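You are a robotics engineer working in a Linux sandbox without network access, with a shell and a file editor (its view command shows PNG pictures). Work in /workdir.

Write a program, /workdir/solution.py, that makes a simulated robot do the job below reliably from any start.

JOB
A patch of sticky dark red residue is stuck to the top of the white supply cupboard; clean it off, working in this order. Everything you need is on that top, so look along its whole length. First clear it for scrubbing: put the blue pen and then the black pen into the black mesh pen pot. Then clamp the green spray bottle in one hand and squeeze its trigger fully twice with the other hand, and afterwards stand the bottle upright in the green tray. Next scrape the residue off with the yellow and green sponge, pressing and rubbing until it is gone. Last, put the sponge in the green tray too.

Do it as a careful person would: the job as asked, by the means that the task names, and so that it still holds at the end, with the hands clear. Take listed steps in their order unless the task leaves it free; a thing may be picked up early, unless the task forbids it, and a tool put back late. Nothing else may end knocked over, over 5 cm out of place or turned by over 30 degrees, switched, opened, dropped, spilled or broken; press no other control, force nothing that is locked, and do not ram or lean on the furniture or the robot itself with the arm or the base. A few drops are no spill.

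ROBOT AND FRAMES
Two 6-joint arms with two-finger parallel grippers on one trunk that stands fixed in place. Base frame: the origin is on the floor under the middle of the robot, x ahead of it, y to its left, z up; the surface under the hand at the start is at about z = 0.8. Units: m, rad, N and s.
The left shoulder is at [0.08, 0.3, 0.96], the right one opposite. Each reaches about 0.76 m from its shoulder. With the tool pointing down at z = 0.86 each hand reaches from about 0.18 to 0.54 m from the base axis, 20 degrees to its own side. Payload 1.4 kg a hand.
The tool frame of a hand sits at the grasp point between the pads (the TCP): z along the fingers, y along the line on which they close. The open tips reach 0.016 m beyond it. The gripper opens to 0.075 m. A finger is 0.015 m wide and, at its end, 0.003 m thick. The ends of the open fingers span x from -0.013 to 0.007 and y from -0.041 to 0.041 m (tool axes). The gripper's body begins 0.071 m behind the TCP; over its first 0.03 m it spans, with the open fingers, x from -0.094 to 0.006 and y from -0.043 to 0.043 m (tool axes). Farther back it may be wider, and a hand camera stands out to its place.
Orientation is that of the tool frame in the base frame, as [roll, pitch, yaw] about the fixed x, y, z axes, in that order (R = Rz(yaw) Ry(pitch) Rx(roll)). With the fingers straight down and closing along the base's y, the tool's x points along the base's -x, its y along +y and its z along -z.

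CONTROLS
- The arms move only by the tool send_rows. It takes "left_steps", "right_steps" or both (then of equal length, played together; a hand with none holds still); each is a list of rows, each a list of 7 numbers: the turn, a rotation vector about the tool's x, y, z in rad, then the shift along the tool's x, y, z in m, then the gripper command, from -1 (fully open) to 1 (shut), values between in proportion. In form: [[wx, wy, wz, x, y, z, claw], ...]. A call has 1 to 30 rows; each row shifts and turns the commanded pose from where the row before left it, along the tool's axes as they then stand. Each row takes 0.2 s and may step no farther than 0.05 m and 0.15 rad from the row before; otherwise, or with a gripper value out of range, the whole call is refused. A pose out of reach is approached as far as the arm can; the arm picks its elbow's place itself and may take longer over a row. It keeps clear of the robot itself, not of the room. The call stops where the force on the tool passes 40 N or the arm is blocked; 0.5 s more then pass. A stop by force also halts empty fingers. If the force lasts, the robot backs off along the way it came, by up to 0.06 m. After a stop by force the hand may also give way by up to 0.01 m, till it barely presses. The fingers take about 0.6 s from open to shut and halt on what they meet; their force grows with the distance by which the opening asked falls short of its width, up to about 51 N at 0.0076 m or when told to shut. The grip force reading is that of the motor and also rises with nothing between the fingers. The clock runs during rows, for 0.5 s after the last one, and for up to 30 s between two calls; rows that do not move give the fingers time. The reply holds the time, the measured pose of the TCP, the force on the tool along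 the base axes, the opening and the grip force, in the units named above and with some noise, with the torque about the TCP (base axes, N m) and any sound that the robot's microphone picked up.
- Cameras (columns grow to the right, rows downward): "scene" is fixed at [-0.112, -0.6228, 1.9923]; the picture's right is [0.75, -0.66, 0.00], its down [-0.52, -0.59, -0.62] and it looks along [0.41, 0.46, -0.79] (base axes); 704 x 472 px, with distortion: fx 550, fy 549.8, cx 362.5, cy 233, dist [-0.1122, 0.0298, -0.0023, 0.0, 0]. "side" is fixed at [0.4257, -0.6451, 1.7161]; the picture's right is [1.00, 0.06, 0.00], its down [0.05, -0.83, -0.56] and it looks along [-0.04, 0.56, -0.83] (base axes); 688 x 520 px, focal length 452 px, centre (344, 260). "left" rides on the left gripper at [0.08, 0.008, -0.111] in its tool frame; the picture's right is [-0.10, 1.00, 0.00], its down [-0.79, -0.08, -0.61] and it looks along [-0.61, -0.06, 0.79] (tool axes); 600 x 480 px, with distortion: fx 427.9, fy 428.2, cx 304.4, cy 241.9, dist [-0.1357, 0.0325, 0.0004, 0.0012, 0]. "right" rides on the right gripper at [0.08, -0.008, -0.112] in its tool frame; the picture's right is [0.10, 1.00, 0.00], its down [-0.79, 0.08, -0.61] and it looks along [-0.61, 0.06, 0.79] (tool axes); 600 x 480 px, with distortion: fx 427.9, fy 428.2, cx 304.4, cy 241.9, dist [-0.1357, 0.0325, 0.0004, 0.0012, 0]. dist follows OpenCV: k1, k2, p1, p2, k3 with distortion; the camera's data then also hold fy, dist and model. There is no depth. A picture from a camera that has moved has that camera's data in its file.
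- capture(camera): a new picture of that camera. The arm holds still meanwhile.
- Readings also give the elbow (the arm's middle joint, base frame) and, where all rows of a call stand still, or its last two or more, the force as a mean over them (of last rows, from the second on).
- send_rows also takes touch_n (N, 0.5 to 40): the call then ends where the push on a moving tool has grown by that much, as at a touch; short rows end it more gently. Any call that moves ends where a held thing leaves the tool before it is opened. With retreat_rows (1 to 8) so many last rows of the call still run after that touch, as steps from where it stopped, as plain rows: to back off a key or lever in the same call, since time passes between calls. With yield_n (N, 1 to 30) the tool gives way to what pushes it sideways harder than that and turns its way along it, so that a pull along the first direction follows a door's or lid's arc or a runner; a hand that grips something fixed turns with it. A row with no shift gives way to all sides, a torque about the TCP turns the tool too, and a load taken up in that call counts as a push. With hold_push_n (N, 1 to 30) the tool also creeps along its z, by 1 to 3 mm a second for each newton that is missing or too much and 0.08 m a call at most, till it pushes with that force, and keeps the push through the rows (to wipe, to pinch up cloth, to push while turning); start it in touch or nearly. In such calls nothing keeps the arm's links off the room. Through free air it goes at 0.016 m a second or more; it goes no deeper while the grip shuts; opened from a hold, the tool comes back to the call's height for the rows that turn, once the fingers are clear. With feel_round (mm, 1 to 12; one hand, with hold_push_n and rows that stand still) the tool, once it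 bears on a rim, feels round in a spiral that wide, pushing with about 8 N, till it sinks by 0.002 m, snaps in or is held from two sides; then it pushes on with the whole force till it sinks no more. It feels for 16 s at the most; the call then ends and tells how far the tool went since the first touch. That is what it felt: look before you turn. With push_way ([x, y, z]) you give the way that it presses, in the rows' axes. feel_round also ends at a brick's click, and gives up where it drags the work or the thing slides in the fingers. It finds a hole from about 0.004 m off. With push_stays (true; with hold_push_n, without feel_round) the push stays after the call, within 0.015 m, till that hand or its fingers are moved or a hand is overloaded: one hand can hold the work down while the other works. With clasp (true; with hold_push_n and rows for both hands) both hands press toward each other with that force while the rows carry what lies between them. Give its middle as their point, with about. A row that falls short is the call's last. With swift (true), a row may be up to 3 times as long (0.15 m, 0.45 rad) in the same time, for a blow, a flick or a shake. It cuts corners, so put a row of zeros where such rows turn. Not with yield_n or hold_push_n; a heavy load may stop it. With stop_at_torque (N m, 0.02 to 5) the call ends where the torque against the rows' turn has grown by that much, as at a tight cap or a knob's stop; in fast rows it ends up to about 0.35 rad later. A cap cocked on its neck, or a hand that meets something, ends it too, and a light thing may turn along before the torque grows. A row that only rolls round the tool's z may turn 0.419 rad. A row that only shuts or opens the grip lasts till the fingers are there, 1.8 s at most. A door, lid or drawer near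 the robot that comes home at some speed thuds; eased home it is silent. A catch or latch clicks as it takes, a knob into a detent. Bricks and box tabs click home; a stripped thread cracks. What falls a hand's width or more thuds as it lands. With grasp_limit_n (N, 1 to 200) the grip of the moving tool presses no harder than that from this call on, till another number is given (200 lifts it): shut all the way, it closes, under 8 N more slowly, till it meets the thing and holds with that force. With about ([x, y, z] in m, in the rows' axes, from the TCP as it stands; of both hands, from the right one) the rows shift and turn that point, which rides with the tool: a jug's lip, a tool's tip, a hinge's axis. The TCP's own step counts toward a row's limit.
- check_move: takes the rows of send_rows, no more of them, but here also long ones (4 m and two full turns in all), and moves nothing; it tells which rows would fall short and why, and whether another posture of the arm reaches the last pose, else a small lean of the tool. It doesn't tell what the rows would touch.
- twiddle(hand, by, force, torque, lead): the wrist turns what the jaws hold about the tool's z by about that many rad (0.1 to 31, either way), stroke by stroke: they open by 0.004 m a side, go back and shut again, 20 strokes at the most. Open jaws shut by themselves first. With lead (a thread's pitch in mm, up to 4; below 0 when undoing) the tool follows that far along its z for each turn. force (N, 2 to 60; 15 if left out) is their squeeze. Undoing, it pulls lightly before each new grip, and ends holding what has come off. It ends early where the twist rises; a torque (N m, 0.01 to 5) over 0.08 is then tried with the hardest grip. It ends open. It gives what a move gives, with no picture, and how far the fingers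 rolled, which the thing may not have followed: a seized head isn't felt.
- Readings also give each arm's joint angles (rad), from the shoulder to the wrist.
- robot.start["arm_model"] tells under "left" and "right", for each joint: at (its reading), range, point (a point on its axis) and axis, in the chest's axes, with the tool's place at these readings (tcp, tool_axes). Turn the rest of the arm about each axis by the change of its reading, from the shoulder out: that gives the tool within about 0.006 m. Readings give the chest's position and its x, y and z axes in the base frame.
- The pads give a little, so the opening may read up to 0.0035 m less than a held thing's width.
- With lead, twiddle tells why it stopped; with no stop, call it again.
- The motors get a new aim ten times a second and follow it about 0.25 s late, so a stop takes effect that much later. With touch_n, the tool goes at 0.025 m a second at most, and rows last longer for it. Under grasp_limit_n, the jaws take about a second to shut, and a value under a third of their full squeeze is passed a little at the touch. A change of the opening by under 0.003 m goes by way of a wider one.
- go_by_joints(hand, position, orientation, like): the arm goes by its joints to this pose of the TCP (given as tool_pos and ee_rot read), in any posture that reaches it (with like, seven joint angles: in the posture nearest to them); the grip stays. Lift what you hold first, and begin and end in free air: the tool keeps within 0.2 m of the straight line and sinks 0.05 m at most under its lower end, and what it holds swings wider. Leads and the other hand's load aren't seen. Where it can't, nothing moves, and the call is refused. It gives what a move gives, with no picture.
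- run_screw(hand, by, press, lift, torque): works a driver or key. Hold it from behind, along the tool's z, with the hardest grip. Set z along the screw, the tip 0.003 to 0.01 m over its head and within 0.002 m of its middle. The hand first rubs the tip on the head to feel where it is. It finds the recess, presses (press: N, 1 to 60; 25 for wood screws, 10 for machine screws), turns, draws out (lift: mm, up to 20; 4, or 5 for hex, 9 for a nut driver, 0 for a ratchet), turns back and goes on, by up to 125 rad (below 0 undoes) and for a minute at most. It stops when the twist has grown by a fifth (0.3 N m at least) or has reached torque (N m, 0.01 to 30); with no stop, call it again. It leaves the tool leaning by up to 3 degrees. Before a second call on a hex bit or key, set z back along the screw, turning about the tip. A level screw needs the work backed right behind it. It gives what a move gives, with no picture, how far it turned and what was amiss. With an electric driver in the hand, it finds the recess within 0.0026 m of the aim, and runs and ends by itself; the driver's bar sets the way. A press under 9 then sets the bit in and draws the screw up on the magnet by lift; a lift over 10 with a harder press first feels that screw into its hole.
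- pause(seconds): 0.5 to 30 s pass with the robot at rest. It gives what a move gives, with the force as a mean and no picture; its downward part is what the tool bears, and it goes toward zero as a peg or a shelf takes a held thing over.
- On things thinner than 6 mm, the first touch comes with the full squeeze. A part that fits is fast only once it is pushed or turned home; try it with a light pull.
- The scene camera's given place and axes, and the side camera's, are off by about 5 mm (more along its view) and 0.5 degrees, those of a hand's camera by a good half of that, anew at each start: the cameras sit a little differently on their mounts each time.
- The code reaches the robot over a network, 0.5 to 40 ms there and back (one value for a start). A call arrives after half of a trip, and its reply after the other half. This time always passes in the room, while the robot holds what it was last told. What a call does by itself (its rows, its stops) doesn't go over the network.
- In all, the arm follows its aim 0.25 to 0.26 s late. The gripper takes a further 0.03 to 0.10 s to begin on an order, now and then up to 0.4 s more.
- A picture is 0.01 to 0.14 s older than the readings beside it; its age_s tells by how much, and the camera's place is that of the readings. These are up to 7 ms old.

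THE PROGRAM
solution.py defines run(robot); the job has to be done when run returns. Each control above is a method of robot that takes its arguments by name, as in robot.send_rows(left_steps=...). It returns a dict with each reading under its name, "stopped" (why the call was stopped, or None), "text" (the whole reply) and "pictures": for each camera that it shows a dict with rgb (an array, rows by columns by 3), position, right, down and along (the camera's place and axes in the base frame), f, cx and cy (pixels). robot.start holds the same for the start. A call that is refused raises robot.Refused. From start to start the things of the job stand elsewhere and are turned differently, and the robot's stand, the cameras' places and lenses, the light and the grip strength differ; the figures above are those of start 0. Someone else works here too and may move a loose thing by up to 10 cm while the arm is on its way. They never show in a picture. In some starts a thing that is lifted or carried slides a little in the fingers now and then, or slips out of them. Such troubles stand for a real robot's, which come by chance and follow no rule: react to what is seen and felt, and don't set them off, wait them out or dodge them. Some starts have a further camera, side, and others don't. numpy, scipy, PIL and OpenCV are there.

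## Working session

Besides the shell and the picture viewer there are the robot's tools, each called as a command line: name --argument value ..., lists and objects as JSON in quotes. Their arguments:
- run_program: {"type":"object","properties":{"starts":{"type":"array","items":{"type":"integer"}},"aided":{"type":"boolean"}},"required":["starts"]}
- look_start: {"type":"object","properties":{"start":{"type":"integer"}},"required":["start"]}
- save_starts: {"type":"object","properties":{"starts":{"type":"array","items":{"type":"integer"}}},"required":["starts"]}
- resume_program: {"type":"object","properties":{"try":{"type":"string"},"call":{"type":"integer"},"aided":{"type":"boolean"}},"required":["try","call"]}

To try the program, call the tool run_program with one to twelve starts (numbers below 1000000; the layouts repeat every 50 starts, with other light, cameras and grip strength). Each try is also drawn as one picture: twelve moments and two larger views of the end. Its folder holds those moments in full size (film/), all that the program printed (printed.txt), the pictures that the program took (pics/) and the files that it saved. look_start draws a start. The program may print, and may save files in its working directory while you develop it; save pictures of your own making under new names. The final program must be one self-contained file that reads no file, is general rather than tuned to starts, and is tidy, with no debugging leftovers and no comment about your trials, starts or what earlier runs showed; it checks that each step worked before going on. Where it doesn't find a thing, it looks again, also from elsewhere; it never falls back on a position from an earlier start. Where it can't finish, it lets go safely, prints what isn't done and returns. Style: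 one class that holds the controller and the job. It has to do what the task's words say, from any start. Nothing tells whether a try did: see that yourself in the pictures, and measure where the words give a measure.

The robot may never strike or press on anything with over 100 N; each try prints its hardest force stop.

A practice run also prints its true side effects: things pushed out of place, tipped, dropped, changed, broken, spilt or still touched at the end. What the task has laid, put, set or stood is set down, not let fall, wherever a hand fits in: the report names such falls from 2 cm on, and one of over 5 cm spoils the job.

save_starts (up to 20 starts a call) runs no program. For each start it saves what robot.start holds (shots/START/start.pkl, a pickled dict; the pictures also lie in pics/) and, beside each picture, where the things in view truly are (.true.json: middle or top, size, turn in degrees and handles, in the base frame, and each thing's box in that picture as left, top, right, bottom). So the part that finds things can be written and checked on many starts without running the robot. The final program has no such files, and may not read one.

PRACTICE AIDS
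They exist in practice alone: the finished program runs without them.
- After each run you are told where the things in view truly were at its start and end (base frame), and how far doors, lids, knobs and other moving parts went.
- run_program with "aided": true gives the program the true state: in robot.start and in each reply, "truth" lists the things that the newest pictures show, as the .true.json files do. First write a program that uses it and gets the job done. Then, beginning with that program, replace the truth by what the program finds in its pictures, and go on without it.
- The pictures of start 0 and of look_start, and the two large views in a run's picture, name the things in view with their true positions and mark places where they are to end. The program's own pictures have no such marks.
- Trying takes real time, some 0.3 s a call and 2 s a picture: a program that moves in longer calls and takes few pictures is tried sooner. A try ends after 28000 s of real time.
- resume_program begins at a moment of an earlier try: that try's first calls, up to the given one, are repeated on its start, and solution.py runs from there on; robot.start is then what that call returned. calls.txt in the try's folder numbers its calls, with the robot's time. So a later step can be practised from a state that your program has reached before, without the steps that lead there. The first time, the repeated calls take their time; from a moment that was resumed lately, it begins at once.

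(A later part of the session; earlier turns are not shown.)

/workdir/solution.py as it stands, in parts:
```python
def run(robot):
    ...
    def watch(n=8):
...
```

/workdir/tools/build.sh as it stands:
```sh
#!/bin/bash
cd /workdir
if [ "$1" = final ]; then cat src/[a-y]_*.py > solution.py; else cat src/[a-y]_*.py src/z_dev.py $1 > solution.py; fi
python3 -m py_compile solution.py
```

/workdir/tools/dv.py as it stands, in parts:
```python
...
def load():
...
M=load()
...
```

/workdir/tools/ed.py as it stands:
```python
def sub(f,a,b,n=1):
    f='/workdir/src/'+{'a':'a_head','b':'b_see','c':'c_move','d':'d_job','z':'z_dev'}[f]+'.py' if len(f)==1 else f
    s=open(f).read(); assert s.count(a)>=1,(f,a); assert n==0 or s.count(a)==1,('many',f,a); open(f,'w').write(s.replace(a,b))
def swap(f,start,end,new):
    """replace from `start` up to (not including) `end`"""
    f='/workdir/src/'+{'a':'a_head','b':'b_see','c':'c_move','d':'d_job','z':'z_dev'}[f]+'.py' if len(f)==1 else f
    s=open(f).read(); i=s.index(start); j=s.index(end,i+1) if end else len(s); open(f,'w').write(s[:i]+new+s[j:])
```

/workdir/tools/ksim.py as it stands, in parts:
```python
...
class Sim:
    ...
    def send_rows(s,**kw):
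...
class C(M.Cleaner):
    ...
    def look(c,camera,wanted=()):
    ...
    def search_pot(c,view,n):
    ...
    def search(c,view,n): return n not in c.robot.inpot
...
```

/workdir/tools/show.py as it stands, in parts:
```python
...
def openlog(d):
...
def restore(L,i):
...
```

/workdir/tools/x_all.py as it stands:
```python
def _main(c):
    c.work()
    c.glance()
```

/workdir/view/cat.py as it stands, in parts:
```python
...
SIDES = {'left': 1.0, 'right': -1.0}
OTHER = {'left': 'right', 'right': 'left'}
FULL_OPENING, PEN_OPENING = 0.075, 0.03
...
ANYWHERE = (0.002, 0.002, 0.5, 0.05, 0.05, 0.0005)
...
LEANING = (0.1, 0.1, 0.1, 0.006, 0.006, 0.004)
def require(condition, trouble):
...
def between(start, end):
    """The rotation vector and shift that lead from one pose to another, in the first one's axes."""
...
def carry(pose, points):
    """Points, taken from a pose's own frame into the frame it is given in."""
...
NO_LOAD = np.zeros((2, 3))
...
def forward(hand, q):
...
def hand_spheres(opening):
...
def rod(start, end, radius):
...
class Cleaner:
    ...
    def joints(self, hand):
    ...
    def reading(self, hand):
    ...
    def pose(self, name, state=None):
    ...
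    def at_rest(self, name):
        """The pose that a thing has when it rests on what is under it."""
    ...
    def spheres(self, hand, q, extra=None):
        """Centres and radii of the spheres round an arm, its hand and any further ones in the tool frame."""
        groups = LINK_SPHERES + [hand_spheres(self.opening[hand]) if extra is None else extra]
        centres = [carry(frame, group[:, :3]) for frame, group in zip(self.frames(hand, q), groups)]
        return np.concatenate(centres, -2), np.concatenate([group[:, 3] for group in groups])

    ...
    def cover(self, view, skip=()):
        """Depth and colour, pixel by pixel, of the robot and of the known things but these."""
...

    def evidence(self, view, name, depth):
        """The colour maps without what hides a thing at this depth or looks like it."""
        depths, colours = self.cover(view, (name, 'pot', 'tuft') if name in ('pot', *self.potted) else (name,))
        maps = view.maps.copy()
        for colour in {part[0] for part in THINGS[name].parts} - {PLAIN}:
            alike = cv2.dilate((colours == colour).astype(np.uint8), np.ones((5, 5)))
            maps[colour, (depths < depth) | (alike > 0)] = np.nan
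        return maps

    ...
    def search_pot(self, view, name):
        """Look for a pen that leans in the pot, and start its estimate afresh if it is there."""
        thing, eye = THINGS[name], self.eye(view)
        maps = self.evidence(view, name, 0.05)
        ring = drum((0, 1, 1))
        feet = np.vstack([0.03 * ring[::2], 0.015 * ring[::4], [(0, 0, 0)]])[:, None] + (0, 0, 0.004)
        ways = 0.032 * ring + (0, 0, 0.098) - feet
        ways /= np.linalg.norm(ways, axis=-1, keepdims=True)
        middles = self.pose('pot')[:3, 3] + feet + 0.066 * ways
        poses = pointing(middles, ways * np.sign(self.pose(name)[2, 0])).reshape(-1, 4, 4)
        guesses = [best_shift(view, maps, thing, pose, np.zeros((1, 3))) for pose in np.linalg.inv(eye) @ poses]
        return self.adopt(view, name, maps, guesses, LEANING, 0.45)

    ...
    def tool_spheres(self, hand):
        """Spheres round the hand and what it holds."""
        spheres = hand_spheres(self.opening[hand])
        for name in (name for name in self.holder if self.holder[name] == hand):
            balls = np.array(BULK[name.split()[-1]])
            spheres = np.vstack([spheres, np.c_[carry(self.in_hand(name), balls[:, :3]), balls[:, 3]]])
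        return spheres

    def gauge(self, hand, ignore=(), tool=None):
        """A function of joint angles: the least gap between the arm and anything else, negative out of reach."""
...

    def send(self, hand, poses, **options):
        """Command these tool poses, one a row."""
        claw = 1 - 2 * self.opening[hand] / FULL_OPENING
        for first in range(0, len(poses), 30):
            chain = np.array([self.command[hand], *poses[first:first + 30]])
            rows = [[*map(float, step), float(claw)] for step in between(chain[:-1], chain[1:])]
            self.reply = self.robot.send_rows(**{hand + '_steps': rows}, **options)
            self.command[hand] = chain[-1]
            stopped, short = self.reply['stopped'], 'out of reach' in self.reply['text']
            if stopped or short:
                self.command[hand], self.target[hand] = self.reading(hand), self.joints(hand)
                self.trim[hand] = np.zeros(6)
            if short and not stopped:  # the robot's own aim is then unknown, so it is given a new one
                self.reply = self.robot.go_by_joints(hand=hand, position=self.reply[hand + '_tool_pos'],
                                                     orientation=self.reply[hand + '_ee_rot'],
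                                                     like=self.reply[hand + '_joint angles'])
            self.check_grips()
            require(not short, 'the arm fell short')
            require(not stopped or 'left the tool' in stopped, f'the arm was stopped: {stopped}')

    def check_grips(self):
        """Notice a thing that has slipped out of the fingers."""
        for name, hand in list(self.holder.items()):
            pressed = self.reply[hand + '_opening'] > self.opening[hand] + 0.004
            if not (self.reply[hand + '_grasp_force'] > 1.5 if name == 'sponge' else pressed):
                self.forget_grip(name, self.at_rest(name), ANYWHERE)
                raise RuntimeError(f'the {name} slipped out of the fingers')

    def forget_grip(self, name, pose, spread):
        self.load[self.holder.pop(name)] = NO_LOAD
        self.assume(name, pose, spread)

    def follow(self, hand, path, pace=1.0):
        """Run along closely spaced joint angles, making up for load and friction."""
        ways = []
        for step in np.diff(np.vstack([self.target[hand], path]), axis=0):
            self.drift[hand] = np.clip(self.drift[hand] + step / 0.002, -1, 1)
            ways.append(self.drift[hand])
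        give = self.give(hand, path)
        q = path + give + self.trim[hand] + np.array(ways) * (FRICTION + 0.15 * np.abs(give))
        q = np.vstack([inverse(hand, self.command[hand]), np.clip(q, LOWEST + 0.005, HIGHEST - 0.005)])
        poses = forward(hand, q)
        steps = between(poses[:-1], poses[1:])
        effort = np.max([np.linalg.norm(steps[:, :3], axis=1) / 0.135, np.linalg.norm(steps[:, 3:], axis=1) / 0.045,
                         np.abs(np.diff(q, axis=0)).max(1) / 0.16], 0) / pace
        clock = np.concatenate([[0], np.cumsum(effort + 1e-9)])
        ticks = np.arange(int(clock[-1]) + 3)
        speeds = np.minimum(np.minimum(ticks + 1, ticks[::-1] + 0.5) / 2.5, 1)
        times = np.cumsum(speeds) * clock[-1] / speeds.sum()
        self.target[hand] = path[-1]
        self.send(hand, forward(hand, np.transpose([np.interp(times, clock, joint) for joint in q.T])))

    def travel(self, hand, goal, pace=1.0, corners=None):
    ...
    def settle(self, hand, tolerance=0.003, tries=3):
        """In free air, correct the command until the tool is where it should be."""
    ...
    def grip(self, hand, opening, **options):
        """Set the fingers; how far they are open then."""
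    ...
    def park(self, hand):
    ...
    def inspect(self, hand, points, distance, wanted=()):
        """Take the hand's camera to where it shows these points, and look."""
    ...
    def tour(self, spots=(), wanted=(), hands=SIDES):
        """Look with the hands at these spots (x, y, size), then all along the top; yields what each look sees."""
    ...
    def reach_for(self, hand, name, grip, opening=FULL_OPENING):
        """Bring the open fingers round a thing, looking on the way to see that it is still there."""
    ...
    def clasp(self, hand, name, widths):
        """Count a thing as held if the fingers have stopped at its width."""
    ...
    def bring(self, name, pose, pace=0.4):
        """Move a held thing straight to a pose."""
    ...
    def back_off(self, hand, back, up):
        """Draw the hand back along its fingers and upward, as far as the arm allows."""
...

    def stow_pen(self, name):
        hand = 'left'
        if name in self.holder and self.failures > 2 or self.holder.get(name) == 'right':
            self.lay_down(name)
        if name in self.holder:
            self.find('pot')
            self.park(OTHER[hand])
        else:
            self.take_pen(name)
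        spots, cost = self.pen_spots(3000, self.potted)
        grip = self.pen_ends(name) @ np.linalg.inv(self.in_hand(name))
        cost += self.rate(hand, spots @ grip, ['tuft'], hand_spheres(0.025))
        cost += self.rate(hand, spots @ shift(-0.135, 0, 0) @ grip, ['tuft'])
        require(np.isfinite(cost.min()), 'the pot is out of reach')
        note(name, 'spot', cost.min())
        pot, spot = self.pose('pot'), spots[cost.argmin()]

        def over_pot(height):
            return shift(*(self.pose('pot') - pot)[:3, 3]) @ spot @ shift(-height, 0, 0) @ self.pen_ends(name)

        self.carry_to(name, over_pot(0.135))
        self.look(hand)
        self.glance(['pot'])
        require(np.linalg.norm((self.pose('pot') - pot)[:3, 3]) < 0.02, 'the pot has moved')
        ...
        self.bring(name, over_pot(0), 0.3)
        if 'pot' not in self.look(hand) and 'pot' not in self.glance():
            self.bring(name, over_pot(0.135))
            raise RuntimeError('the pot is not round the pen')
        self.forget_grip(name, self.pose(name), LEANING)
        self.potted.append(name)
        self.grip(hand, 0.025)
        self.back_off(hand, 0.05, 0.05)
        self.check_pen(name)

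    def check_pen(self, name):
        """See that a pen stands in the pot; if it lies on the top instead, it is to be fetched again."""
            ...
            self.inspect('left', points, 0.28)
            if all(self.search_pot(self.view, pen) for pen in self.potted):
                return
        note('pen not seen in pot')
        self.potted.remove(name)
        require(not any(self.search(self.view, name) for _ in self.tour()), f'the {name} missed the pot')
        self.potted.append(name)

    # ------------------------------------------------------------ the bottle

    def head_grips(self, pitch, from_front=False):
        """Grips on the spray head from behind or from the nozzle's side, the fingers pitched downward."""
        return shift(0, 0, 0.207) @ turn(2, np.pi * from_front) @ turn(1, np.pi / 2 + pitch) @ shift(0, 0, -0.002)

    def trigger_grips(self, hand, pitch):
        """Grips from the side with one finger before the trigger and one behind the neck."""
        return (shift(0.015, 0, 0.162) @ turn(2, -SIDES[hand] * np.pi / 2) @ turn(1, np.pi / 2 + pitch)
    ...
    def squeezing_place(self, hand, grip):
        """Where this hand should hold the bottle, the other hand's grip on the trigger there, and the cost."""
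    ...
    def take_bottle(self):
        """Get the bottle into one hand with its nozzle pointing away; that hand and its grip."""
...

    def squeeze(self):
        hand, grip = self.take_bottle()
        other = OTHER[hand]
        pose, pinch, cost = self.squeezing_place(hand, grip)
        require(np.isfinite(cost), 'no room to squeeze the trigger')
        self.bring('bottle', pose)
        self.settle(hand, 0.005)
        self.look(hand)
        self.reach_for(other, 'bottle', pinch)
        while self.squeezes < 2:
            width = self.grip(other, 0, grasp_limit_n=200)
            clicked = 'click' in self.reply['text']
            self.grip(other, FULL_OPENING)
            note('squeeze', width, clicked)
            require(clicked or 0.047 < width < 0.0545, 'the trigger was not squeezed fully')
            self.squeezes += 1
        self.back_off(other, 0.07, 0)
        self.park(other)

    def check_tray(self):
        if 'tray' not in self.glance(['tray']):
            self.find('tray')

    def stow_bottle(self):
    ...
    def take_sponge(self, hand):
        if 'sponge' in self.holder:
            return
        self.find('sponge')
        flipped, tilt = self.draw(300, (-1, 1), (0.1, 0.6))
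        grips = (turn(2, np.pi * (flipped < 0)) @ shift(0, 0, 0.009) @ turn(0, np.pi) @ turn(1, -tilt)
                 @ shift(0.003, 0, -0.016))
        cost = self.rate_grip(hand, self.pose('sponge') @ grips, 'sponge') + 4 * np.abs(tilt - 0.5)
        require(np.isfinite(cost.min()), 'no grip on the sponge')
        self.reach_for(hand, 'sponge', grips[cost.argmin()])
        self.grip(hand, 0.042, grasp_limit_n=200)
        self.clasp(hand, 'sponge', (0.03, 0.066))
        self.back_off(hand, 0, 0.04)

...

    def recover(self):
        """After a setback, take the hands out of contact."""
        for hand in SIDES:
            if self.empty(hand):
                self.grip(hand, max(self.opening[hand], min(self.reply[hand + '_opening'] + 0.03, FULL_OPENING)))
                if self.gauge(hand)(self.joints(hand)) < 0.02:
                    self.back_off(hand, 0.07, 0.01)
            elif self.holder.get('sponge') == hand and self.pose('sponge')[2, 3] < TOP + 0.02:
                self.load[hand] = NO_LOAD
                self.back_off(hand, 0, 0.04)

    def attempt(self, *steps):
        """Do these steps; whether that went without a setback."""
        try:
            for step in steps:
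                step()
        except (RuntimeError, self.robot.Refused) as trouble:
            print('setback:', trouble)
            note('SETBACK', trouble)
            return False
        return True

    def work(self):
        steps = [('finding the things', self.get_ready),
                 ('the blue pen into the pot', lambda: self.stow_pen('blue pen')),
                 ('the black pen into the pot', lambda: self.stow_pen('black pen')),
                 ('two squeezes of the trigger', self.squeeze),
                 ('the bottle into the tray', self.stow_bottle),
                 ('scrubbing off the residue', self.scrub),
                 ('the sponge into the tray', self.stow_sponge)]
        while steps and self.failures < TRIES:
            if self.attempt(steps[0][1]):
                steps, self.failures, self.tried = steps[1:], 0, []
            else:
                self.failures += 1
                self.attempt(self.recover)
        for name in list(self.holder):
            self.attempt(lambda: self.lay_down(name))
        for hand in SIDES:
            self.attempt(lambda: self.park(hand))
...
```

```bash
cd /workdir; export OMP_NUM_THREADS=1; cat tools/show.py | head -90
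```

```text
"""show.py run [first last] : list the calls;  show.py run pics i j k.. [-r raw] [-sN scale] : redo these looks with the current code"""
import sys;sys.path.insert(0,'/workdir/tools')
from dv import *
import copy
def openlog(d):
    d=d if '/' in d else glob.glob('/workdir/runs/'+d.replace(':','_start'))[0]
    return pickle.load(open(d+'/log.pkl','rb'))
def restore(L,i):
    r=Fake(L[0][2]);c=M.Cleaner(r);k=max([j for j in range(i+1) if L[j][0]=='capture'],default=None)
    if k: c.covariance=L[k][3]['snap']['covariance'].copy()
    c.__dict__.update(copy.deepcopy(L[i][3]['snap']));c.reply=next(L[j][2] for j in range(i,-1,-1) if L[j][0]!='capture');spy(c)
    if L[i][0]=='capture': r.pic=L[i][2]['pictures'][L[i][1]['camera']]
    return c
def listing(L,a=1,b=None):
    for i,(n,kw,rep,note) in list(enumerate(L))[a:b]:
        fn='<'.join(f for f in note['fn'] if f not in('send','follow','capture','look','run','g'))[:44]
        if n=='capture':
            c=restore(L,i);seen=c.look(kw['camera'],note['wanted'] or ());print(i,'PIC',kw['camera'],fn,'::',versus(c,rep.get('truth',[]),seen),'UNSEEN' if set(c.holder)-seen else '');continue
        c=restore(L,i);h=next((k[:-6] for k in kw if k.endswith('_steps')),'left')
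        print(i,h[0],len(kw.get(h+'_steps',[])),fn,'t%.0f'%rep['time'],np.round(c.tool(h)[:3,3],3),'miss',np.round(1e3*(M.forward(h,c.joints(h))-M.forward(h,c.target[h]))[:3,3]).astype(int),'op %.4f gf %.0f'%(rep[h+'_opening'],rep[h+'_grasp_force']),'F',np.round(rep[h+'_ft_force']).astype(int),(rep['stopped'] or '')[:70],*[l[:60] for l in rep['text'].split('\n') if 'heard' in l or 'out of reach' in l])
def pics(L,idx,raw=False):
    ims=[]
    for i in idx:
        c=restore(L,i);cam=L[i][1]['camera']
        if raw: im=np.ascontiguousarray(np.array(c.robot.pic['rgb'])[...,::-1]);seen=[]
        else: seen=c.look(cam,L[i][3]['wanted'] or ());im=picture(c,c.view)
        cv2.putText(im,'%d %s'%(i,' '.join(sorted(k[:3] for k in seen))),(4,im.shape[0]-8),0,.8,(0,255,255),2);ims.append(im)
    return ims
if __name__=='__main__':
    a=[x for x in sys.argv[1:] if x[0]!='-'];o=[x for x in sys.argv[1:] if x[0]=='-'];L=openlog(a[0])
    if a[1:2]==['pics']:
        idx=[j for x in a[2:] for j in (range(int(x.split(':')[0]),min(len(L),int(x.split(':')[1])+1)) if ':' in x else [int(x)]) if L[j][0]=='capture']
        if '-h' in o: idx=[j for j in idx if L[j][1]['camera'] in M.SIDES]
        sc=next((float(x[2:]) for x in o if x[1]=='s'),.6);cv2.imwrite('/workdir/view/a.png',mont(pics(L,idx,'-r' in o),min(len(idx),int(2.5/sc)),sc))
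    else: listing(L,*map(int,a[1:]))
def rectified(L,i,centre,half=.1,res=.0005):
    c=restore(L,i);v=c.capture(L[i][1]['camera']);g=np.mgrid[half:-half:-res,half:-half:-res].transpose(1,2,0)+centre
    im=M.sample(v.rgb,c.top_pixels(v,g));im=np.clip(np.nan_to_num(im[...,::-1])**.8*210,0,255).astype('uint8');cv2.putText(im,str(i),(4,20),0,.7,(0,255,255),2);return im
```

```bash
cd /workdir; export OMP_NUM_THREADS=1; tools/build.sh tools/x_all.py; cat > /tmp/t22.py <<'E'
import sys;sys.path.insert(0,'/workdir/tools')
from show import *
for d in sys.argv[1:]:
    L=openlog(d); out={}
    for i,(n,kw,rep,note) in enumerate(L):
        if n!='capture' or not note['snap']['holder']: continue
        c=restore(L,i)
        for name,h in c.holder.items():
            key={'bottle':'small spray bottle','sponge':'sponge'}.get(name,'pen')
            T=[t for t in rep.get('truth',[]) if t.get('name')==key and 'middle' in t]
            tool=c.tool(h)
            T=[M.carry(np.linalg.inv(tool),[t['middle']])[0] for t in T]
            if T:
                p=min(T,key=np.linalg.norm)
                if np.linalg.norm(p)<0.13: out.setdefault(name,[]).append('%d:%d,%d,%d'%(i,*np.round(p*1e3)))
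    print(d)
    for k,v in out.items(): print('  ',k[:6],' '.join(v if len(v)<7 else v[:3]+v[-3:]))
E
python3 /tmp/t22.py 019:4 019:5 019:6 019:9 019:10 019:11 019:12 019:13 019:14 019:15 019:16 019:17 018:2 018:3 018:7 018:8 017:0 017:1
```

```text
019:4
019:5
019:6
019:9
019:10
019:11
019:12
019:13
019:14
019:15
019:16
019:17
018:2
018:3
018:7
018:8
017:0
017:1
```

```bash
cd /workdir; export OMP_NUM_THREADS=1; grep -n "def versus" -A14 tools/dv.py; python3 -c "
import sys;sys.path.insert(0,'/workdir/tools')
from show import *
L=openlog('019:4');print([e[2].get('truth') for e in L if e[0]=='capture'][10][:3])"
```

```text
57:def versus(c,things,names=None):
58-    out=[]
59-    for n in M.THINGS:
60-        if n not in c.places or (names is not None and n not in names): continue
61-        P=c.pose(n);p=M.carry(P,[MID[n]])[0];ts=[t for t in things if 'centre' in t and (NAMES.get(t['name'])==n or t['name']=='pen'==n[-3:])]
62-        if not ts: continue
63-        t=min(ts,key=lambda t:np.linalg.norm(t['centre']-p));e=1e3*(p-t['centre'])
64-        tilt=np.degrees(np.arcsin(abs(P[2,0])) if 'pen' in n else np.arccos(min(1,P[2,2])))
65-        out.append('%s%s %.0f %.0f %.0f'%(n[:3],'*'*(n in c.holder),*e)+(' t%.0f/%s'%(tilt,t.get('tilt','')) if tilt>2 or t.get('tilt',0)>2 else ''))
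66-    return ' | '.join(out)
[{'name': 'pen', 'centre': [0.709, 0.117, 1.016], 'size': [0.142, 0.012, 0.01], 'yaw': -27.0, 'tilt': 85, 'foot_top_z': [0.945, 1.087]}, {'name': 'pen pot', 'centre': [0.706, 0.139, 0.849], 'size': [0.08, 0.08, 0.098], 'yaw': -90.0, 'tilt': 0, 'foot_top_z': [0.8, 0.898]}, {'name': 'pen', 'centre': [0.433, 0.075, 0.805], 'size': [0.142, 0.012, 0.01], 'yaw': -60.0, 'tilt': 0, 'foot_top_z': [0.8, 0.81]}]
```

```bash
cd /workdir; export OMP_NUM_THREADS=1; sed -i "s/'middle'/'centre'/g" /tmp/t22.py; python3 /tmp/t22.py 019:4 019:5 019:6 019:9 019:10 019:11 019:12 019:13 019:14 019:15 019:16 019:17 018:2 018:3 018:7 018:8 017:0 017:1
```

```text
019:4
   blue p 26:38,-9,17 29:44,-14,24 30:44,-14,24 31:45,-9,22 35:40,-5,22
   black  53:-49,4,13 73:30,-4,18 76:37,-5,19 77:37,-5,19 78:37,-5,19 82:36,-4,19
   bottle 105:80,-3,59 108:82,-6,59 111:79,-5,59 133:78,-3,63 134:77,-6,61 135:77,-6,61
   sponge 190:-13,3,25 223:-13,2,25 225:-13,2,25 260:-13,3,25 263:-16,-2,22 264:-16,-2,22
019:5
   blue p 30:43,-10,19 33:51,-7,10 34:51,-7,10 35:52,-7,9 38:50,-5,8
   black  56:41,12,7 60:41,-1,-5 61:41,-1,-5 62:41,-1,-5 65:40,-1,-6
   bottle 83:85,5,48 85:85,0,46 87:81,-1,46 107:86,0,48 108:86,0,48 109:85,0,48
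   sponge 161:4,1,12 193:4,0,12 226:4,0,12 230:4,0,12 233:3,-5,16 234:3,-5,16
019:6
   blue p 25:45,-4,11 28:41,2,0 29:41,2,0 30:41,1,0 34:40,2,1
   black  52:30,-7,32 56:41,1,24 57:41,1,24 58:41,1,24 61:39,4,25
   bottle 83:90,7,46 86:86,6,49 87:87,6,50 134:84,3,52 135:84,3,52 136:85,3,51
   sponge 188:-5,6,19 220:-4,8,20 222:-5,7,19 259:-5,8,19 262:-6,6,15 263:-6,6,15
019:9
   blue p 26:40,0,14 29:48,-7,14 30:48,-7,14 31:48,-8,14 35:41,-4,16
   black  52:50,-4,23 55:49,-4,22 56:49,-4,22 57:49,-4,22 61:49,-2,23
   bottle 82:88,0,47 85:88,0,47 87:87,1,47 108:85,1,46 109:85,1,46 110:86,1,46
   sponge 162:-11,-1,19 192:-10,0,19 194:-10,0,19 198:-11,0,19 201:-7,-1,22 202:-7,0,23
019:10
   blue p 25:43,3,19 28:45,-7,23 29:45,-7,23 30:42,-4,23 33:41,-4,24
   black  51:37,4,10 54:37,-6,16 55:37,-6,16 56:37,-6,16 59:36,-4,15
   bottle 77:81,1,57 80:79,1,61 82:77,2,61 102:78,-1,59 103:78,-1,59 104:78,0,58
   sponge 160:-8,3,20 191:-9,3,19 223:-9,3,20 262:-8,2,20 265:-8,-2,25 266:-8,-2,25
019:11
   blue p 26:-30,5,13 49:37,-9,18 52:39,5,23 53:39,5,23 54:36,5,25 58:37,2,24
   black  75:35,-3,17 78:44,1,20 79:44,1,20 80:44,1,21 83:47,4,21
   bottle 103:82,7,61 106:78,4,61 108:78,6,62 128:80,4,59 129:80,4,59 130:79,5,59
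   sponge 198:-18,2,20 231:-19,3,19 264:-19,2,20 300:-19,1,20 303:-12,-3,27 304:-12,-3,27
019:12
   blue p 33:44,0,21 36:50,3,21 37:50,3,21 38:46,-1,22 41:45,-1,21
   black  58:-53,-9,24 79:51,-1,23 82:49,-3,20 83:49,-3,20 84:51,0,23 88:51,1,22
   bottle 110:79,3,59 112:79,3,60 114:78,3,61 135:80,4,58 136:77,0,58 137:77,0,57
   sponge 191:-10,4,24 223:-9,4,25 225:-9,4,25 323:-9,5,25 326:-11,-3,22 327:-11,-3,22
019:13
   blue p 25:38,3,5 28:38,-4,6 29:39,-4,6 30:37,-2,6 34:36,1,11
   black  51:47,-1,42 55:44,-2,40 56:44,-2,40 57:44,-2,40 63:43,-2,40
   bottle 84:91,-3,44 87:95,-1,45 89:95,-1,45 109:95,0,46 110:95,0,46 111:95,0,46
   sponge 163:-7,3,18 165:-7,3,18 166:-7,3,18 169:-6,1,19 170:-6,1,19
019:14
   blue p 25:44,-1,19 28:45,1,13 29:45,1,13 30:46,2,12 33:42,3,16
   black  51:38,5,11 55:45,4,4 56:45,4,4 57:45,4,4 60:44,4,3
   bottle 81:86,4,46 85:87,0,46 86:82,-4,45 131:79,4,62 132:79,4,62 133:78,4,62
   sponge 187:-10,5,15 219:-11,6,15 221:-11,6,15 222:-11,6,15 225:-11,2,12 226:-11,2,12
019:15
   blue p 25:45,-3,9 28:43,0,0 29:43,0,0 30:40,0,2 33:40,1,1
   black  52:48,-5,12 55:48,2,7 56:48,2,7 57:49,-1,6 60:48,-1,5
   bottle 81:98,3,20 85:95,6,24 86:95,6,24 130:79,1,55 131:79,1,55 132:79,1,54
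   sponge 184:-8,5,14 186:-9,5,14 188:-9,5,14 308:-10,5,14 311:-12,0,15 312:-12,0,15
019:16
   blue p 36:46,-2,10 39:44,-1,9 40:46,-1,9 41:46,-1,9 46:44,-2,9
   black  67:-33,1,21 89:48,4,23 92:50,-4,16 93:50,-4,16 94:50,-4,16 98:50,-1,14
   bottle 116:83,3,59 119:85,-1,58 121:81,-1,60 141:86,-1,59 142:86,-1,58 143:85,-2,57
   sponge 195:-3,5,16 227:-3,3,16 229:-3,3,17 297:-5,3,17 300:-5,3,19 301:-5,3,19
019:17
   blue p 25:-32,-1,17 46:43,-5,16 49:46,-3,18 50:47,-2,19 51:45,-1,18 55:41,-4,18
   black  74:48,0,36 78:46,-2,37 79:46,-2,37 80:46,-3,37 85:45,-4,36
   bottle 105:81,0,58 107:81,-2,57 109:81,-1,57 130:83,-2,56 131:78,-2,57 132:78,-2,56
   sponge 186:-11,2,15 189:-10,2,15 220:-12,-1,15 295:-11,3,17 298:-17,-3,15 299:-17,-3,15
018:2
   blue p 21:44,0,24 24:53,-2,20 25:53,-2,20 26:51,0,22 29:49,0,21
   black  49:39,-6,17 52:33,2,15 53:33,2,15 54:33,2,15 57:33,4,18
   bottle 74:89,5,41 76:89,1,39 79:89,1,38 100:87,2,39 101:87,2,39 102:88,2,40
   sponge 155:-2,8,12 186:-4,8,12 217:-3,8,12 220:-3,8,13 223:-5,7,15 224:-5,7,15
018:3
   blue p 35:45,-4,7 38:40,-2,-1 39:40,-2,-1 40:39,-1,2 44:37,-4,2
   black  64:41,1,5 68:36,0,-1 69:36,0,-1 70:36,0,0 73:35,4,1
   bottle 92:83,0,51 94:85,-2,50 97:79,-2,51 117:81,1,50 118:81,1,50 119:81,1,49
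   sponge 175:-2,0,14 207:-1,-1,14 239:-2,0,15 245:-2,0,15 248:0,3,15 249:0,3,15
018:7
   blue p 21:40,5,8 24:32,-4,0 25:32,-4,0 26:32,-4,0 30:34,-5,3
   black  50:43,-4,5 54:33,-8,-2 55:33,-8,-2 56:33,-8,-2 60:35,-9,-1
   bottle 80:95,1,17 84:93,8,21 85:93,8,21 131:81,-1,53 132:81,-1,53 133:81,-1,52
   sponge 187:-1,2,13 219:-2,2,12 251:-1,1,13 286:-1,2,13 289:-5,-2,14 290:-5,-2,14
018:8
   blue p 21:40,0,11 24:37,3,11 25:37,3,11 26:38,5,11 30:40,2,13
   black  50:41,3,6 53:44,2,10 54:45,2,10 55:45,1,10 59:42,2,10
   bottle 79:82,0,60 82:84,3,59 85:80,3,62 105:83,3,57 106:83,3,56 107:82,2,56
   sponge 162:-3,3,18 195:-3,4,17 197:-3,4,17 298:-4,4,18 301:-5,1,19 302:-5,1,19
017:0
   blue p 30:36,-5,12 33:41,-1,19 34:41,-1,19 35:42,-1,19 38:42,-4,22
   black  58:37,-8,23 61:35,-4,25 62:35,-4,25 63:35,-4,25 69:37,-5,26
   bottle 103:78,-2,64 105:76,-4,62 108:78,-5,60 128:82,-7,59 129:81,-8,55 130:81,-8,55
   sponge 185:-1,-2,15 216:-1,-3,15 218:-1,-2,16 253:-2,-2,15 256:-5,-6,15 257:-5,-6,15
017:1
   blue p 21:40,0,7 24:42,-3,8 25:42,-3,8 26:42,-3,8 30:41,-4,9
   black  50:33,0,7 53:36,-1,7 54:36,-1,7 55:36,-1,7 59:35,1,8
   bottle 80:80,0,56 83:81,1,56 86:79,1,56 106:80,0,56 107:80,0,56 108:79,1,56
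   sponge 166:-9,1,16 198:-9,0,16 200:-9,0,17 234:-10,0,16 237:-9,-2,18 238:-9,-2,18
```

```bash
cd /workdir; export OMP_NUM_THREADS=1; cp -r src /tmp/src_019; cat > /tmp/e1.py <<'E'
import sys;sys.path.insert(0,'/workdir/tools')
from ed import *
swap('c','    def send(self','    def forget_grip','''    def send(self, hand, poses, **options):
        """Command these tool poses, one a row; why the arm did not get to the last one, or None."""
        claw = 1 - 2 * self.opening[hand] / FULL_OPENING
        for first in range(0, len(poses), 30):
            line = np.array([self.command[hand], *poses[first:first + 30]])
            rows = [[*map(float, step), float(claw)] for step in between(line[:-1], line[1:])]
            self.reply = self.robot.send_rows(**{hand + '_steps': rows}, **options)
            self.command[hand] = line[-1]
            stopped, short = self.reply['stopped'], 'out of reach' in self.reply['text']
            if stopped or short:
                self.command[hand], self.target[hand] = self.reading(hand), self.joints(hand)
                self.trim[hand] = np.zeros(6)
            if short and not stopped:  # the robot's own aim is then unknown, so it is given a new one
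                self.reply = self.robot.go_by_joints(hand=hand, position=self.reply[hand + '_tool_pos'],
                                                     orientation=self.reply[hand + '_ee_rot'],
                                                     like=self.reply[hand + '_joint angles'])
            self.check_grips()
            if stopped or short:
                return stopped or 'out of reach'
        return None

    def check_grips(self):
        """Notice a thing that has slipped out of the fingers."""
        for name, hand in list(self.holder.items()):
            if self.reply[hand + '_opening'] < 0.004:
                below = carry(self.pose(name), rod(-0.07, 0.07, 0)) - self.pose('pot')[:3, 3]
                if 'pen' in name and np.linalg.norm(below[below[:, 2].argmin(), :2]) < 0.045:
                    self.forget_grip(name, self.pose(name), LEANING)
                    self.potted.append(name)
                else:
                    self.forget_grip(name, self.at_rest(name), ANYWHERE)
                raise RuntimeError(f'the {name} slipped out of the fingers')

''')
sub('c','''        self.send(hand, forward(hand, np.transpose([np.interp(times, clock, joint) for joint in q.T])))
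''','''        trouble = self.send(hand, forward(hand, np.transpose([np.interp(times, clock, joint) for joint in q.T])))
        require(not trouble, f'the {hand} arm did not arrive: {trouble}')
''')
sub('c','''        spheres = hand_spheres(self.opening[hand])
        for name''','''        spheres = hand_spheres(self.opening[hand] or self.reply[hand + '_opening'])
        for name''')
sub('b','''[hand_spheres(self.opening[hand]) if extra is None else extra]''','''[hand_spheres(self.reply[hand + '_opening']) if extra is None else extra]''')
sub('d','''        self.grip(hand, 0.042, grasp_limit_n=200)
        self.clasp(hand, 'sponge', (0.03, 0.066))''','''        self.grip(hand, 0, grasp_limit_n=11)
        self.clasp(hand, 'sponge', (0.02, 0.066))''')
E
python3 /tmp/e1.py; grep -n "grasp_force\|def send_rows" -A3 tools/ksim.py | head -60; wc -l tools/ksim.py
```

```text
43:    def send_rows(s,**kw):
44-        h=next(k[:-6] for k in kw if k.endswith('_steps'));s.calls+=1;text='';qs=[];st=stack();c=s.c
45-        for row in kw[h+'_steps']:
46-            assert np.linalg.norm(row[:3])<=.15 and np.linalg.norm(row[3:6])<=.05,row
--
78:        s.r[h+'_opening'],s.r[h+'_grasp_force']=max(o,w),f
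79-        if V: print(s.calls,h[0],len(qs),st,s.cmd[h][:3,3],qs[-1])
80-        return dict(s.r,stopped=None,text=text)
81-class C(M.Cleaner):
110 tools/ksim.py
```

```bash
cd /workdir; cat tools/ksim.py; cat tools/dv.py | head -56
```

```text
"""ksim.py starts.. [-m move things at random] [-sN seed] [-v]: the planner on an ideal kinematic robot with ideal sight"""
import sys;sys.path.insert(0,'/workdir/tools')
from dv import *
from scipy.spatial.transform import Rotation as Rot
from multiprocessing import Pool
import io,contextlib,traceback
M.FRICTION[:]=0;M.STIFFNESS=M.STIFFNESS*1e6
OPT=[x for x in sys.argv[1:] if x[0]=='-'];V='-v' in OPT
def stack():
    fr=sys._getframe(1);out=[]
    while fr:
        if 'cat.py' in fr.f_code.co_filename and fr.f_code.co_name not in('send','follow','glide','bring','attempt','work','<lambda>','<genexpr>'): out.append(fr.f_code.co_name)
        fr=fr.f_back
    return '<'.join(out[:3])
def footprint(n,P):
    c=np.vstack([p[1] for p in M.THINGS[n].cover]);lo,hi=c.min(0),c.max(0)
    if n=='bottle': lo[0],hi[0]=-.041,.041
    return M.carry(P,np.mgrid[lo[0]:hi[0]:9j,lo[1]:hi[1]:9j,0:1].reshape(3,-1).T)[:,:2]
class Sim:
    class Refused(Exception): pass
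    def __init__(s,S,seed):
        s.start=pickle.load(open(f'/workdir/shots/{S}/start.pkl','rb'));s.rng=rng=np.random.default_rng(seed*1000+S)
        T=start_truth(S);p=T.pop('pens');rng.shuffle(p);T['blue pen'],T['black pen']=p[:2];s.W=T
        s.corner=T['wiper'][:2,3]-(.304,.1);s.residue=s.corner+(.123,.3);s.held={};s.rubs=0;s.warn={};s.calls=0;s.rows=0;s.inpot=set();s.events=[]
        s.r={k:v for k,v in s.start.items() if k!='pictures'};s.cmd={}
        for h in M.SIDES: s.cmd[h]=M.pose_of([*Rot.from_euler('xyz',s.r[h+'_ee_rot']).as_rotvec(),*s.r[h+'_tool_pos']]);s.put(h)
        if '-m' in OPT: s.nudge(rng.choice(['blue pen','black pen','bottle','bottle','sponge','pot','tray']))
        for o in OPT:
            if o[:2]=='-b': s.W['bottle']=M.shift(*s.W['bottle'][:3,3])@M.turn(2,rng.uniform(-np.pi,np.pi) if o=='-b' else np.radians(float(o[2:])))
    def nudge(s,n):
        for _ in range(200):
            a=s.rng.uniform(-np.pi,np.pi);d=s.rng.uniform(.04,.1);P=M.shift(d*np.cos(a),d*np.sin(a),0)@s.W[n];f=footprint(n,P)
            if (f>s.corner+.01).all() and (f<s.corner+(.41,.79)).all() and np.linalg.norm(f-s.residue,axis=1).min()>.03 and all(np.linalg.norm(f[:,None]-footprint(m,s.W[m]),axis=-1).min()>.025 for m in s.W if m!=n):
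                s.W[n]=P;s.events.append(f'moved {n}');return
    def put(s,h):
        q=M.inverse(h,s.cmd[h]);g=-M.SIDES[h];s.r[h+'_joint angles']=[g*q[0],q[1],0,q[2],q[3],g*q[4]+np.pi/2,g*q[5]]
        s.r[h+'_tool_pos']=s.cmd[h][:3,3];s.r[h+'_ee_rot']=Rot.from_matrix(s.cmd[h][:3,:3]).as_euler('xyz')
        for n,(hh,G) in s.held.items():
            if hh==h: s.W[n]=s.cmd[h]@G
        return q
    def flag(s,what,v):
        k=(stack(),what);s.warn[k]=min(v,s.warn.get(k,9))
    def send_rows(s,**kw):
        h=next(k[:-6] for k in kw if k.endswith('_steps'));s.calls+=1;text='';qs=[];st=stack();c=s.c
        for row in kw[h+'_steps']:
            assert np.linalg.norm(row[:3])<=.15 and np.linalg.norm(row[3:6])<=.05,row
            s.cmd[h]=s.cmd[h]@M.pose_of(row[:6]);qs.append(s.put(h));s.rows+=1
        qs=np.array(qs)
        if M.slack(qs).min()<0: s.flag('slack',M.slack(qs).min())
        if len(c.places)>3 and not st.startswith('grip') and 'get_ready' not in st:
            ign=['top']+['tuft']*('pen' in st)
            centres,radii=c.spheres(h,qs,c.tool_spheres(h));solids=c.solids(c.holder)
            ok=M.slack(qs)>.03
            if ok.any() and c.clearance(h,qs[ok],ign).min()<.002:
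                names=[n for n,_,_ in solids]+['arm']
                base=c.clearance(h,qs[ok],ign+names).min()
                if base<.002 and 'set_down' not in st: s.flag('room',base)
                for n in names*int(base>=.002):
                    if n=='pot' and st.startswith('stow_pen') or 'set_down' in st: continue
                    v=c.clearance(h,qs[ok],ign+[m for m in names if m!=n]).min()
                    if v<.002 and not(n=='bottle' and ('reach_for' in st or 'back_off' in st)) and not(n=='sponge' and ('reach_for' in st or 'back_off' in st)) and not('pen' in n and ('reach_for' in st or 'back_off' in st)): s.flag(n,v)
        o=(1-row[6])/2*.075;w,f=0,0
        for n,P in s.W.items():
            x,y,z=M.carry(np.linalg.inv(P),s.cmd[h][None,:3,3])[0];ww=0
            if 'pen' in n and abs(x)<.07 and np.hypot(y,z)<.02 and n not in s.inpot: ww=.0095
            if n=='bottle' and np.hypot(x,y)<.03: ww=.024 if .19<z<.23 else .052 if .14<z<.18 and n in s.held and s.held[n][0]!=h else .026 if .1<z<.19 else 0
            if n=='sponge' and np.hypot(x,y)<.03 and z<.04: ww=.06
            if ww>o:
                w,f=(o,5) if n=='sponge' else (ww,50)
                if ww==.052: text='heard: click'
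                else: s.held.setdefault(n,(h,np.linalg.inv(s.cmd[h])@P))
            elif s.held.get(n,' ')[0]==h:
                del s.held[n]
                if 'pen' in n and np.linalg.norm((P-s.W['pot'])[:2,3])<.035:
                    a=s.rng.uniform(0,7);s.inpot.add(n);s.W[n]=M.shift(*s.W['pot'][:3,3])@M.turn(2,a)@M.shift(.01,0,.063)@M.turn(1,-1.05)
                else:
                    s.W[n]=M.resting(P,M.TOP+.005*('pen' in n));s.events.append('%s down tilt %.2f'%(n[:3],np.arccos(min(1,P[2,2]))))
        s.r[h+'_opening'],s.r[h+'_grasp_force']=max(o,w),f
        if V: print(s.calls,h[0],len(qs),st,s.cmd[h][:3,3],qs[-1])
        return dict(s.r,stopped=None,text=text)
class C(M.Cleaner):
    def clearance(c,h,q,ign=()): return c.gauge(h,ign)(q)
    def look(c,camera,wanted=()):
        s=c.robot;seen=set();c.view=M.SimpleNamespace(camera=camera)
        for n,P in s.W.items():
            if n in c.potted or (n=='sponge' and n in c.holder): continue
            if camera in M.SIDES:
                x,y,z=M.carry(np.linalg.inv(c.tool(camera)@c.mount[camera])@P,[MID[n] if n!='bottle' else (0,0,.17)])[0]
                if not(z>.03 and abs(x/z)<.75 and abs(y/z)<.65) and n not in c.holder and not (n=='pot' and any('pen' in k for k in c.holder)): continue
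            c.assume(n,np.linalg.inv(c.tool(c.holder[n]))@P if n in c.holder else P);seen.add(n)
        return seen
    def search_pot(c,view,n):
        if n in c.robot.inpot: c.assume(n,c.robot.W[n])
        return n in c.robot.inpot
    def search(c,view,n): return n not in c.robot.inpot
    def redness(c,grid,step):
        s=c.robot;s.rubs+=1;spots={1:[(0,0,.025)],2:[(0,.065,.008),(0,-.06,.005)],3:[(.035,-.07,.006)]}.get(s.rubs,[])
        return sum((np.linalg.norm(grid-s.residue-(x,y),axis=-1)<r for x,y,r in spots),np.zeros(grid.shape[:2]))
def one(job):
    S,seed=job;s=Sim(S,seed);c=s.c=C(s);notes=[];M.note=lambda *a:(notes.append(a),V and print('NOTE',*a));t=time.process_time();out=io.StringIO();b=s.W['bottle']
    with contextlib.redirect_stdout(sys.stdout if V else out):
        try: c.work()
        except Exception: print(traceback.format_exc()[-600:])
    from collections import Counter;txt='; '.join(k[:40 if 'not done' in k else 600]+' x%d'%v*(v>1) for k,v in Counter(out.getvalue().replace('setback: ','').split('\n')).items() if k)
    costs=[a[0][:1]+a[0].split()[-1][:1]+'%.1f'%(np.min(a[1]) if 'grip' in a[0] else a[-1]) for a in notes if 'grip' in a[0] or 'spot' in a[0] or 'turn' in a[0] or 'shift' in a[0]]
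    return '%d/%d b(%.2f %.2f %.0f) %s| %s | %s | rows %d cpu %.0f %s'%(S,seed,*b[:2,3],np.degrees(M.heading(b)),txt,', '.join(s.events).replace('bot down tilt 0.00, ','').replace(' down tilt',''),' '.join(costs),s.rows,time.process_time()-t,' '.join('!%s:%s %.3f'%(*k,v) for k,v in s.warn.items()))
if __name__=='__main__':
    a=[j for x in sys.argv[1:] if x[0]!='-' for j in (range(int(x.split(':')[0]),int(x.split(':')[1])+1) if ':' in x else [int(x)])];seed=next((int(x[2:]) for x in OPT if x[1]=='s'),0)
    with Pool(2) as p:
        for r in (map if V else p.imap)(one,[(S,seed) for S in a]): print(r,flush=True)
"""offline helpers"""
import sys,pickle,json,time,glob,os;sys.path.insert(0,'/workdir/tools')
import numpy as np,cv2
from mont import mont
np.set_printoptions(precision=3,suppress=True,linewidth=200)
def load():
    src=''.join(open(f).read() for f in sorted(glob.glob('/workdir/src/[a-y]_*.py')))
    open('/workdir/view/cat.py','w').write(src);sys.path.insert(0,'/workdir/view');import cat;return cat
M=load()
def truth(things):
    d={};pens=[]
    for t in things:
        n=t['name']
        if 'top' in t: continue
        if n=='pen':
            if not any(np.allclose(t['centre'],p[:3,3]) for p in pens): pens.append(M.shift(*t['centre'])@M.turn(2,np.radians(t['yaw'])))
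        k={'returns tray':'tray','small spray bottle':'bottle','whiteboard wiper':'wiper','pen pot':'pot'}.get(n)
        if k: d[k]=M.shift(*t['centre'][:2],t['foot_top_z'][0])@M.turn(2,np.radians(t['yaw']+180*(k=='bottle')))@M.shift(-.0085*(k=='bottle'),0,0)
        if n=='sponge':
            c=np.array(t['corners']);a,b=c[1]-c[0],c[2]-c[1];a=a if np.linalg.norm(a[:2])>np.linalg.norm(b[:2]) else b
            d['sponge']=M.shift(*t['centre'][:2],t['centre'][2]-.016)@M.turn(2,np.arctan2(a[1],a[0]))
    d['pens']=pens;return d
def start_truth(s): return truth(sum([json.load(open(f))['things'] for f in sorted(glob.glob(f'/workdir/shots/{s}/pics/*.true.json'))[::-1]],[]))
def errors(c,T):
    out=[]
    for n in M.THINGS:
        if n not in c.places: out.append(f'{n[:5]} ----');continue
        p=c.pose(n);t=T.get(n) if 'pen' not in n else min(T['pens'],key=lambda t:np.linalg.norm(t[:3,3]-p[:3,3]),default=None)
        if t is None: out.append(f'{n[:5]} ??');continue
        if n=='black pen': t=t@M.shift(-.004,0,0)
        a=np.degrees(M.heading(p)-M.heading(t));per=360 if n in('bottle','blue pen') else 180;a=0 if n=='pot' else (a+per/2)%per-per/2
        out.append('%s %3.0f %3.0f %3.0f°'%(n[:5],*(1e3*(p-t)[:2,3]),a))
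    return ' | '.join(out)
def picture(c,view,mask=False,scale=1):
    im=np.clip(np.nan_to_num(view.rgb[...,::-1])**.8*200,0,255).astype('uint8');im=cv2.resize(im,None,fx=scale,fy=scale,interpolation=cv2.INTER_CUBIC)
    def dots(parts,pose,maps):
        rim=M.outline(view,parts,pose,3)
        if not rim.count: return
        u=np.clip(0.0006*view.focal/np.linalg.norm(M.carry(pose,parts[0][1]).mean(0)),1,2.5);off,vis=M.edges(view,maps,rim,3,u);off=off/u
        for p,o,v in zip(rim.pixels,off,vis):
            if np.abs(p).max()<3000: cv2.circle(im,tuple(np.rint(((p+.5)*scale-.5)*8).astype(int)),5,(160,160,160) if not v else (255,255,0) if abs(o)<1.5 else (0,0,255) if np.isnan(o) else (255,0,255),-1,cv2.LINE_AA,3)
    for n in c.places:
        T=np.linalg.inv(c.eye(view))@c.pose(n);dots(M.THINGS[n].parts,T,c.evidence(view,n,np.linalg.norm(M.carry(T,M.THINGS[n].parts[0][1]).mean(0))))
    if view.camera in M.SIDES: dots(M.gripper(c.reply[view.camera+'_opening']).parts,np.linalg.inv(c.mount[view.camera]),view.maps)
    if mask:
        d=cv2.resize(c.cover(view)[0],im.shape[1::-1],interpolation=cv2.INTER_NEAREST)<50;e=cv2.morphologyEx(d.astype('uint8'),cv2.MORPH_GRADIENT,np.ones((2,2)))>0;im[e]=(0,255,255)
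    return im
class Fake:
    def __init__(s,start): s.start=start;s.pic=None
    def capture(s,camera): return {'pictures':{camera:s.pic}}
def spy(c):
    cap=c.capture
    def f(cam): c.view=cap(cam);return c.view
    c.capture=f
NAMES={'returns tray':'tray','small spray bottle':'bottle','whiteboard wiper':'wiper','pen pot':'pot','sponge':'sponge'}
MID={'tray':(0,0,.025),'bottle':(.0085,0,.1125),'wiper':(0,0,.014),'pot':(0,0,.049),'sponge':(0,0,.016),'blue pen':(0,0,0),'black pen':(0,0,0)}
```

```bash
cd /workdir; export OMP_NUM_THREADS=1; cat > /tmp/e2.py <<'E'
import sys;sys.path.insert(0,'/workdir/tools')
from ed import *
sub('d','''    def stow_pen(self, name):
        hand = 'left'
''','''    def pot_pen(self, name):
        """Stand a pen in the pot and let go of it."""
        hand = 'left'
''')
swap('d','''        self.check_pen(name)

    def check_pen''','''    # ------------------------------------------------------------ the bottle''','''
    def stow_pen(self, name):
        """Get a pen into the pot and see that it is there; if it lies on the top instead, it is fetched again."""
        if name not in self.potted:
            self.pot_pen(name)
        points = self.pose('pot')[:3, 3] + 0.04 * np.mgrid[-1:2, -1:2, 0:4].reshape(3, -1).T
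        for _ in range(3):
            self.inspect('left', points, 0.28)
            if all(self.search_pot(self.view, pen) for pen in self.potted):
                return
        note('pen not seen in pot')
        if any(self.search(self.view, name) for _ in self.tour()):
            self.potted.remove(name)
            raise RuntimeError(f'the {name} missed the pot')

''')
sub('b','''    def evidence(self, view, name, depth):
        """The colour maps without what hides a thing at this depth or looks like it."""
        depths, colours = self.cover(view, (name, 'pot', 'tuft') if name in ('pot', *self.potted) else (name,))
''','''    def evidence(self, view, name, depth, in_pot=False):
        """The colour maps without what hides a thing at this depth or looks like it."""
        depths, colours = self.cover(view, (name, 'pot', 'tuft') if in_pot or name == 'pot' else (name,))
''')
sub('b','''self.evidence(view, name, 0.05)''','''self.evidence(view, name, 0.05, in_pot=True)''')
swap('d','''    def squeeze(self):''','''    def check_tray''','''    def squeeze(self):
        """Hold the bottle in one hand and pinch its trigger with the other until it has gone all the way twice."""
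        if self.squeezes == 2:
            return
        hand, grip = self.take_bottle()
        other = OTHER[hand]
        pose, pinch, cost = self.squeezing_place(hand, grip)
        require(np.isfinite(cost), 'no room to squeeze the trigger')
        self.bring('bottle', pose)
        self.settle(hand, 0.005)
        self.look(hand)
        self.reach_for(other, 'bottle', pinch)
        while self.squeezes < 2:
            width = self.grip(other, 0, grasp_limit_n=200)
            full = 'click' in self.reply['text'] or 0.047 < width < 0.0545
            note('squeeze', width, 'click' in self.reply['text'])
            self.squeezes += full
            self.grip(other, FULL_OPENING)
            require(full, 'the trigger was not squeezed fully')
        self.back_off(other, 0.07, 0)
        self.park(other)

''')
swap('d','''    def recover(self):''','''    def attempt(''','''    def recover(self):
        """After a setback, take the hands and what they hold out of contact."""
        self.reply = self.robot.pause(seconds=0.5)
        self.check_grips()
        for hand in filter(self.empty, SIDES):
            self.grip(hand, max(self.opening[hand], min(self.reply[hand + '_opening'] + 0.03, FULL_OPENING)))
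            if self.gauge(hand)(self.joints(hand)) < 0.02:
                self.back_off(hand, 0.07, 0.01)
        for name, hand in list(self.holder.items()):
            if name == 'sponge':
                self.load[hand] = NO_LOAD
            for _ in range(3):
                if self.gauge(hand)(self.joints(hand)) < 0.012:
                    self.back_off(hand, 0, 0.04)

''')
sub('d','''                self.attempt(self.recover)
''','''                if not self.attempt(self.recover):
                    self.attempt(self.recover)
''')
sub('/workdir/tools/ksim.py',"(o,5) if n=='sponge'","(.041,6) if n=='sponge'")
sub('/workdir/tools/ksim.py',"    def send_rows(s,**kw):","    def pause(s,seconds): return dict(s.r,stopped=None,text='')\n    def send_rows(s,**kw):")
E
python3 /tmp/e2.py; tools/build.sh tools/x_all.py; python3 tools/ksim.py 0:1; (nohup python3 tools/ksim.py 16:29 -m -b > /tmp/ks/m.txt 2>&1 &) 
```

```text
0/0 b(0.44 -0.10 0) all done| spo 0.10 | pg0.3 pg0.1 bg0.3 bs0.0 ss1.6 | rows 1316 cpu 50 !pot_pen<stow_pen:pot -0.042
1/0 b(0.40 -0.02 -4) all done| spo 0.27 | pg2.1 pg0.6 bg0.4 bs0.0 ss2.0 | rows 1305 cpu 48 !pot_pen<stow_pen:pot -0.042
```

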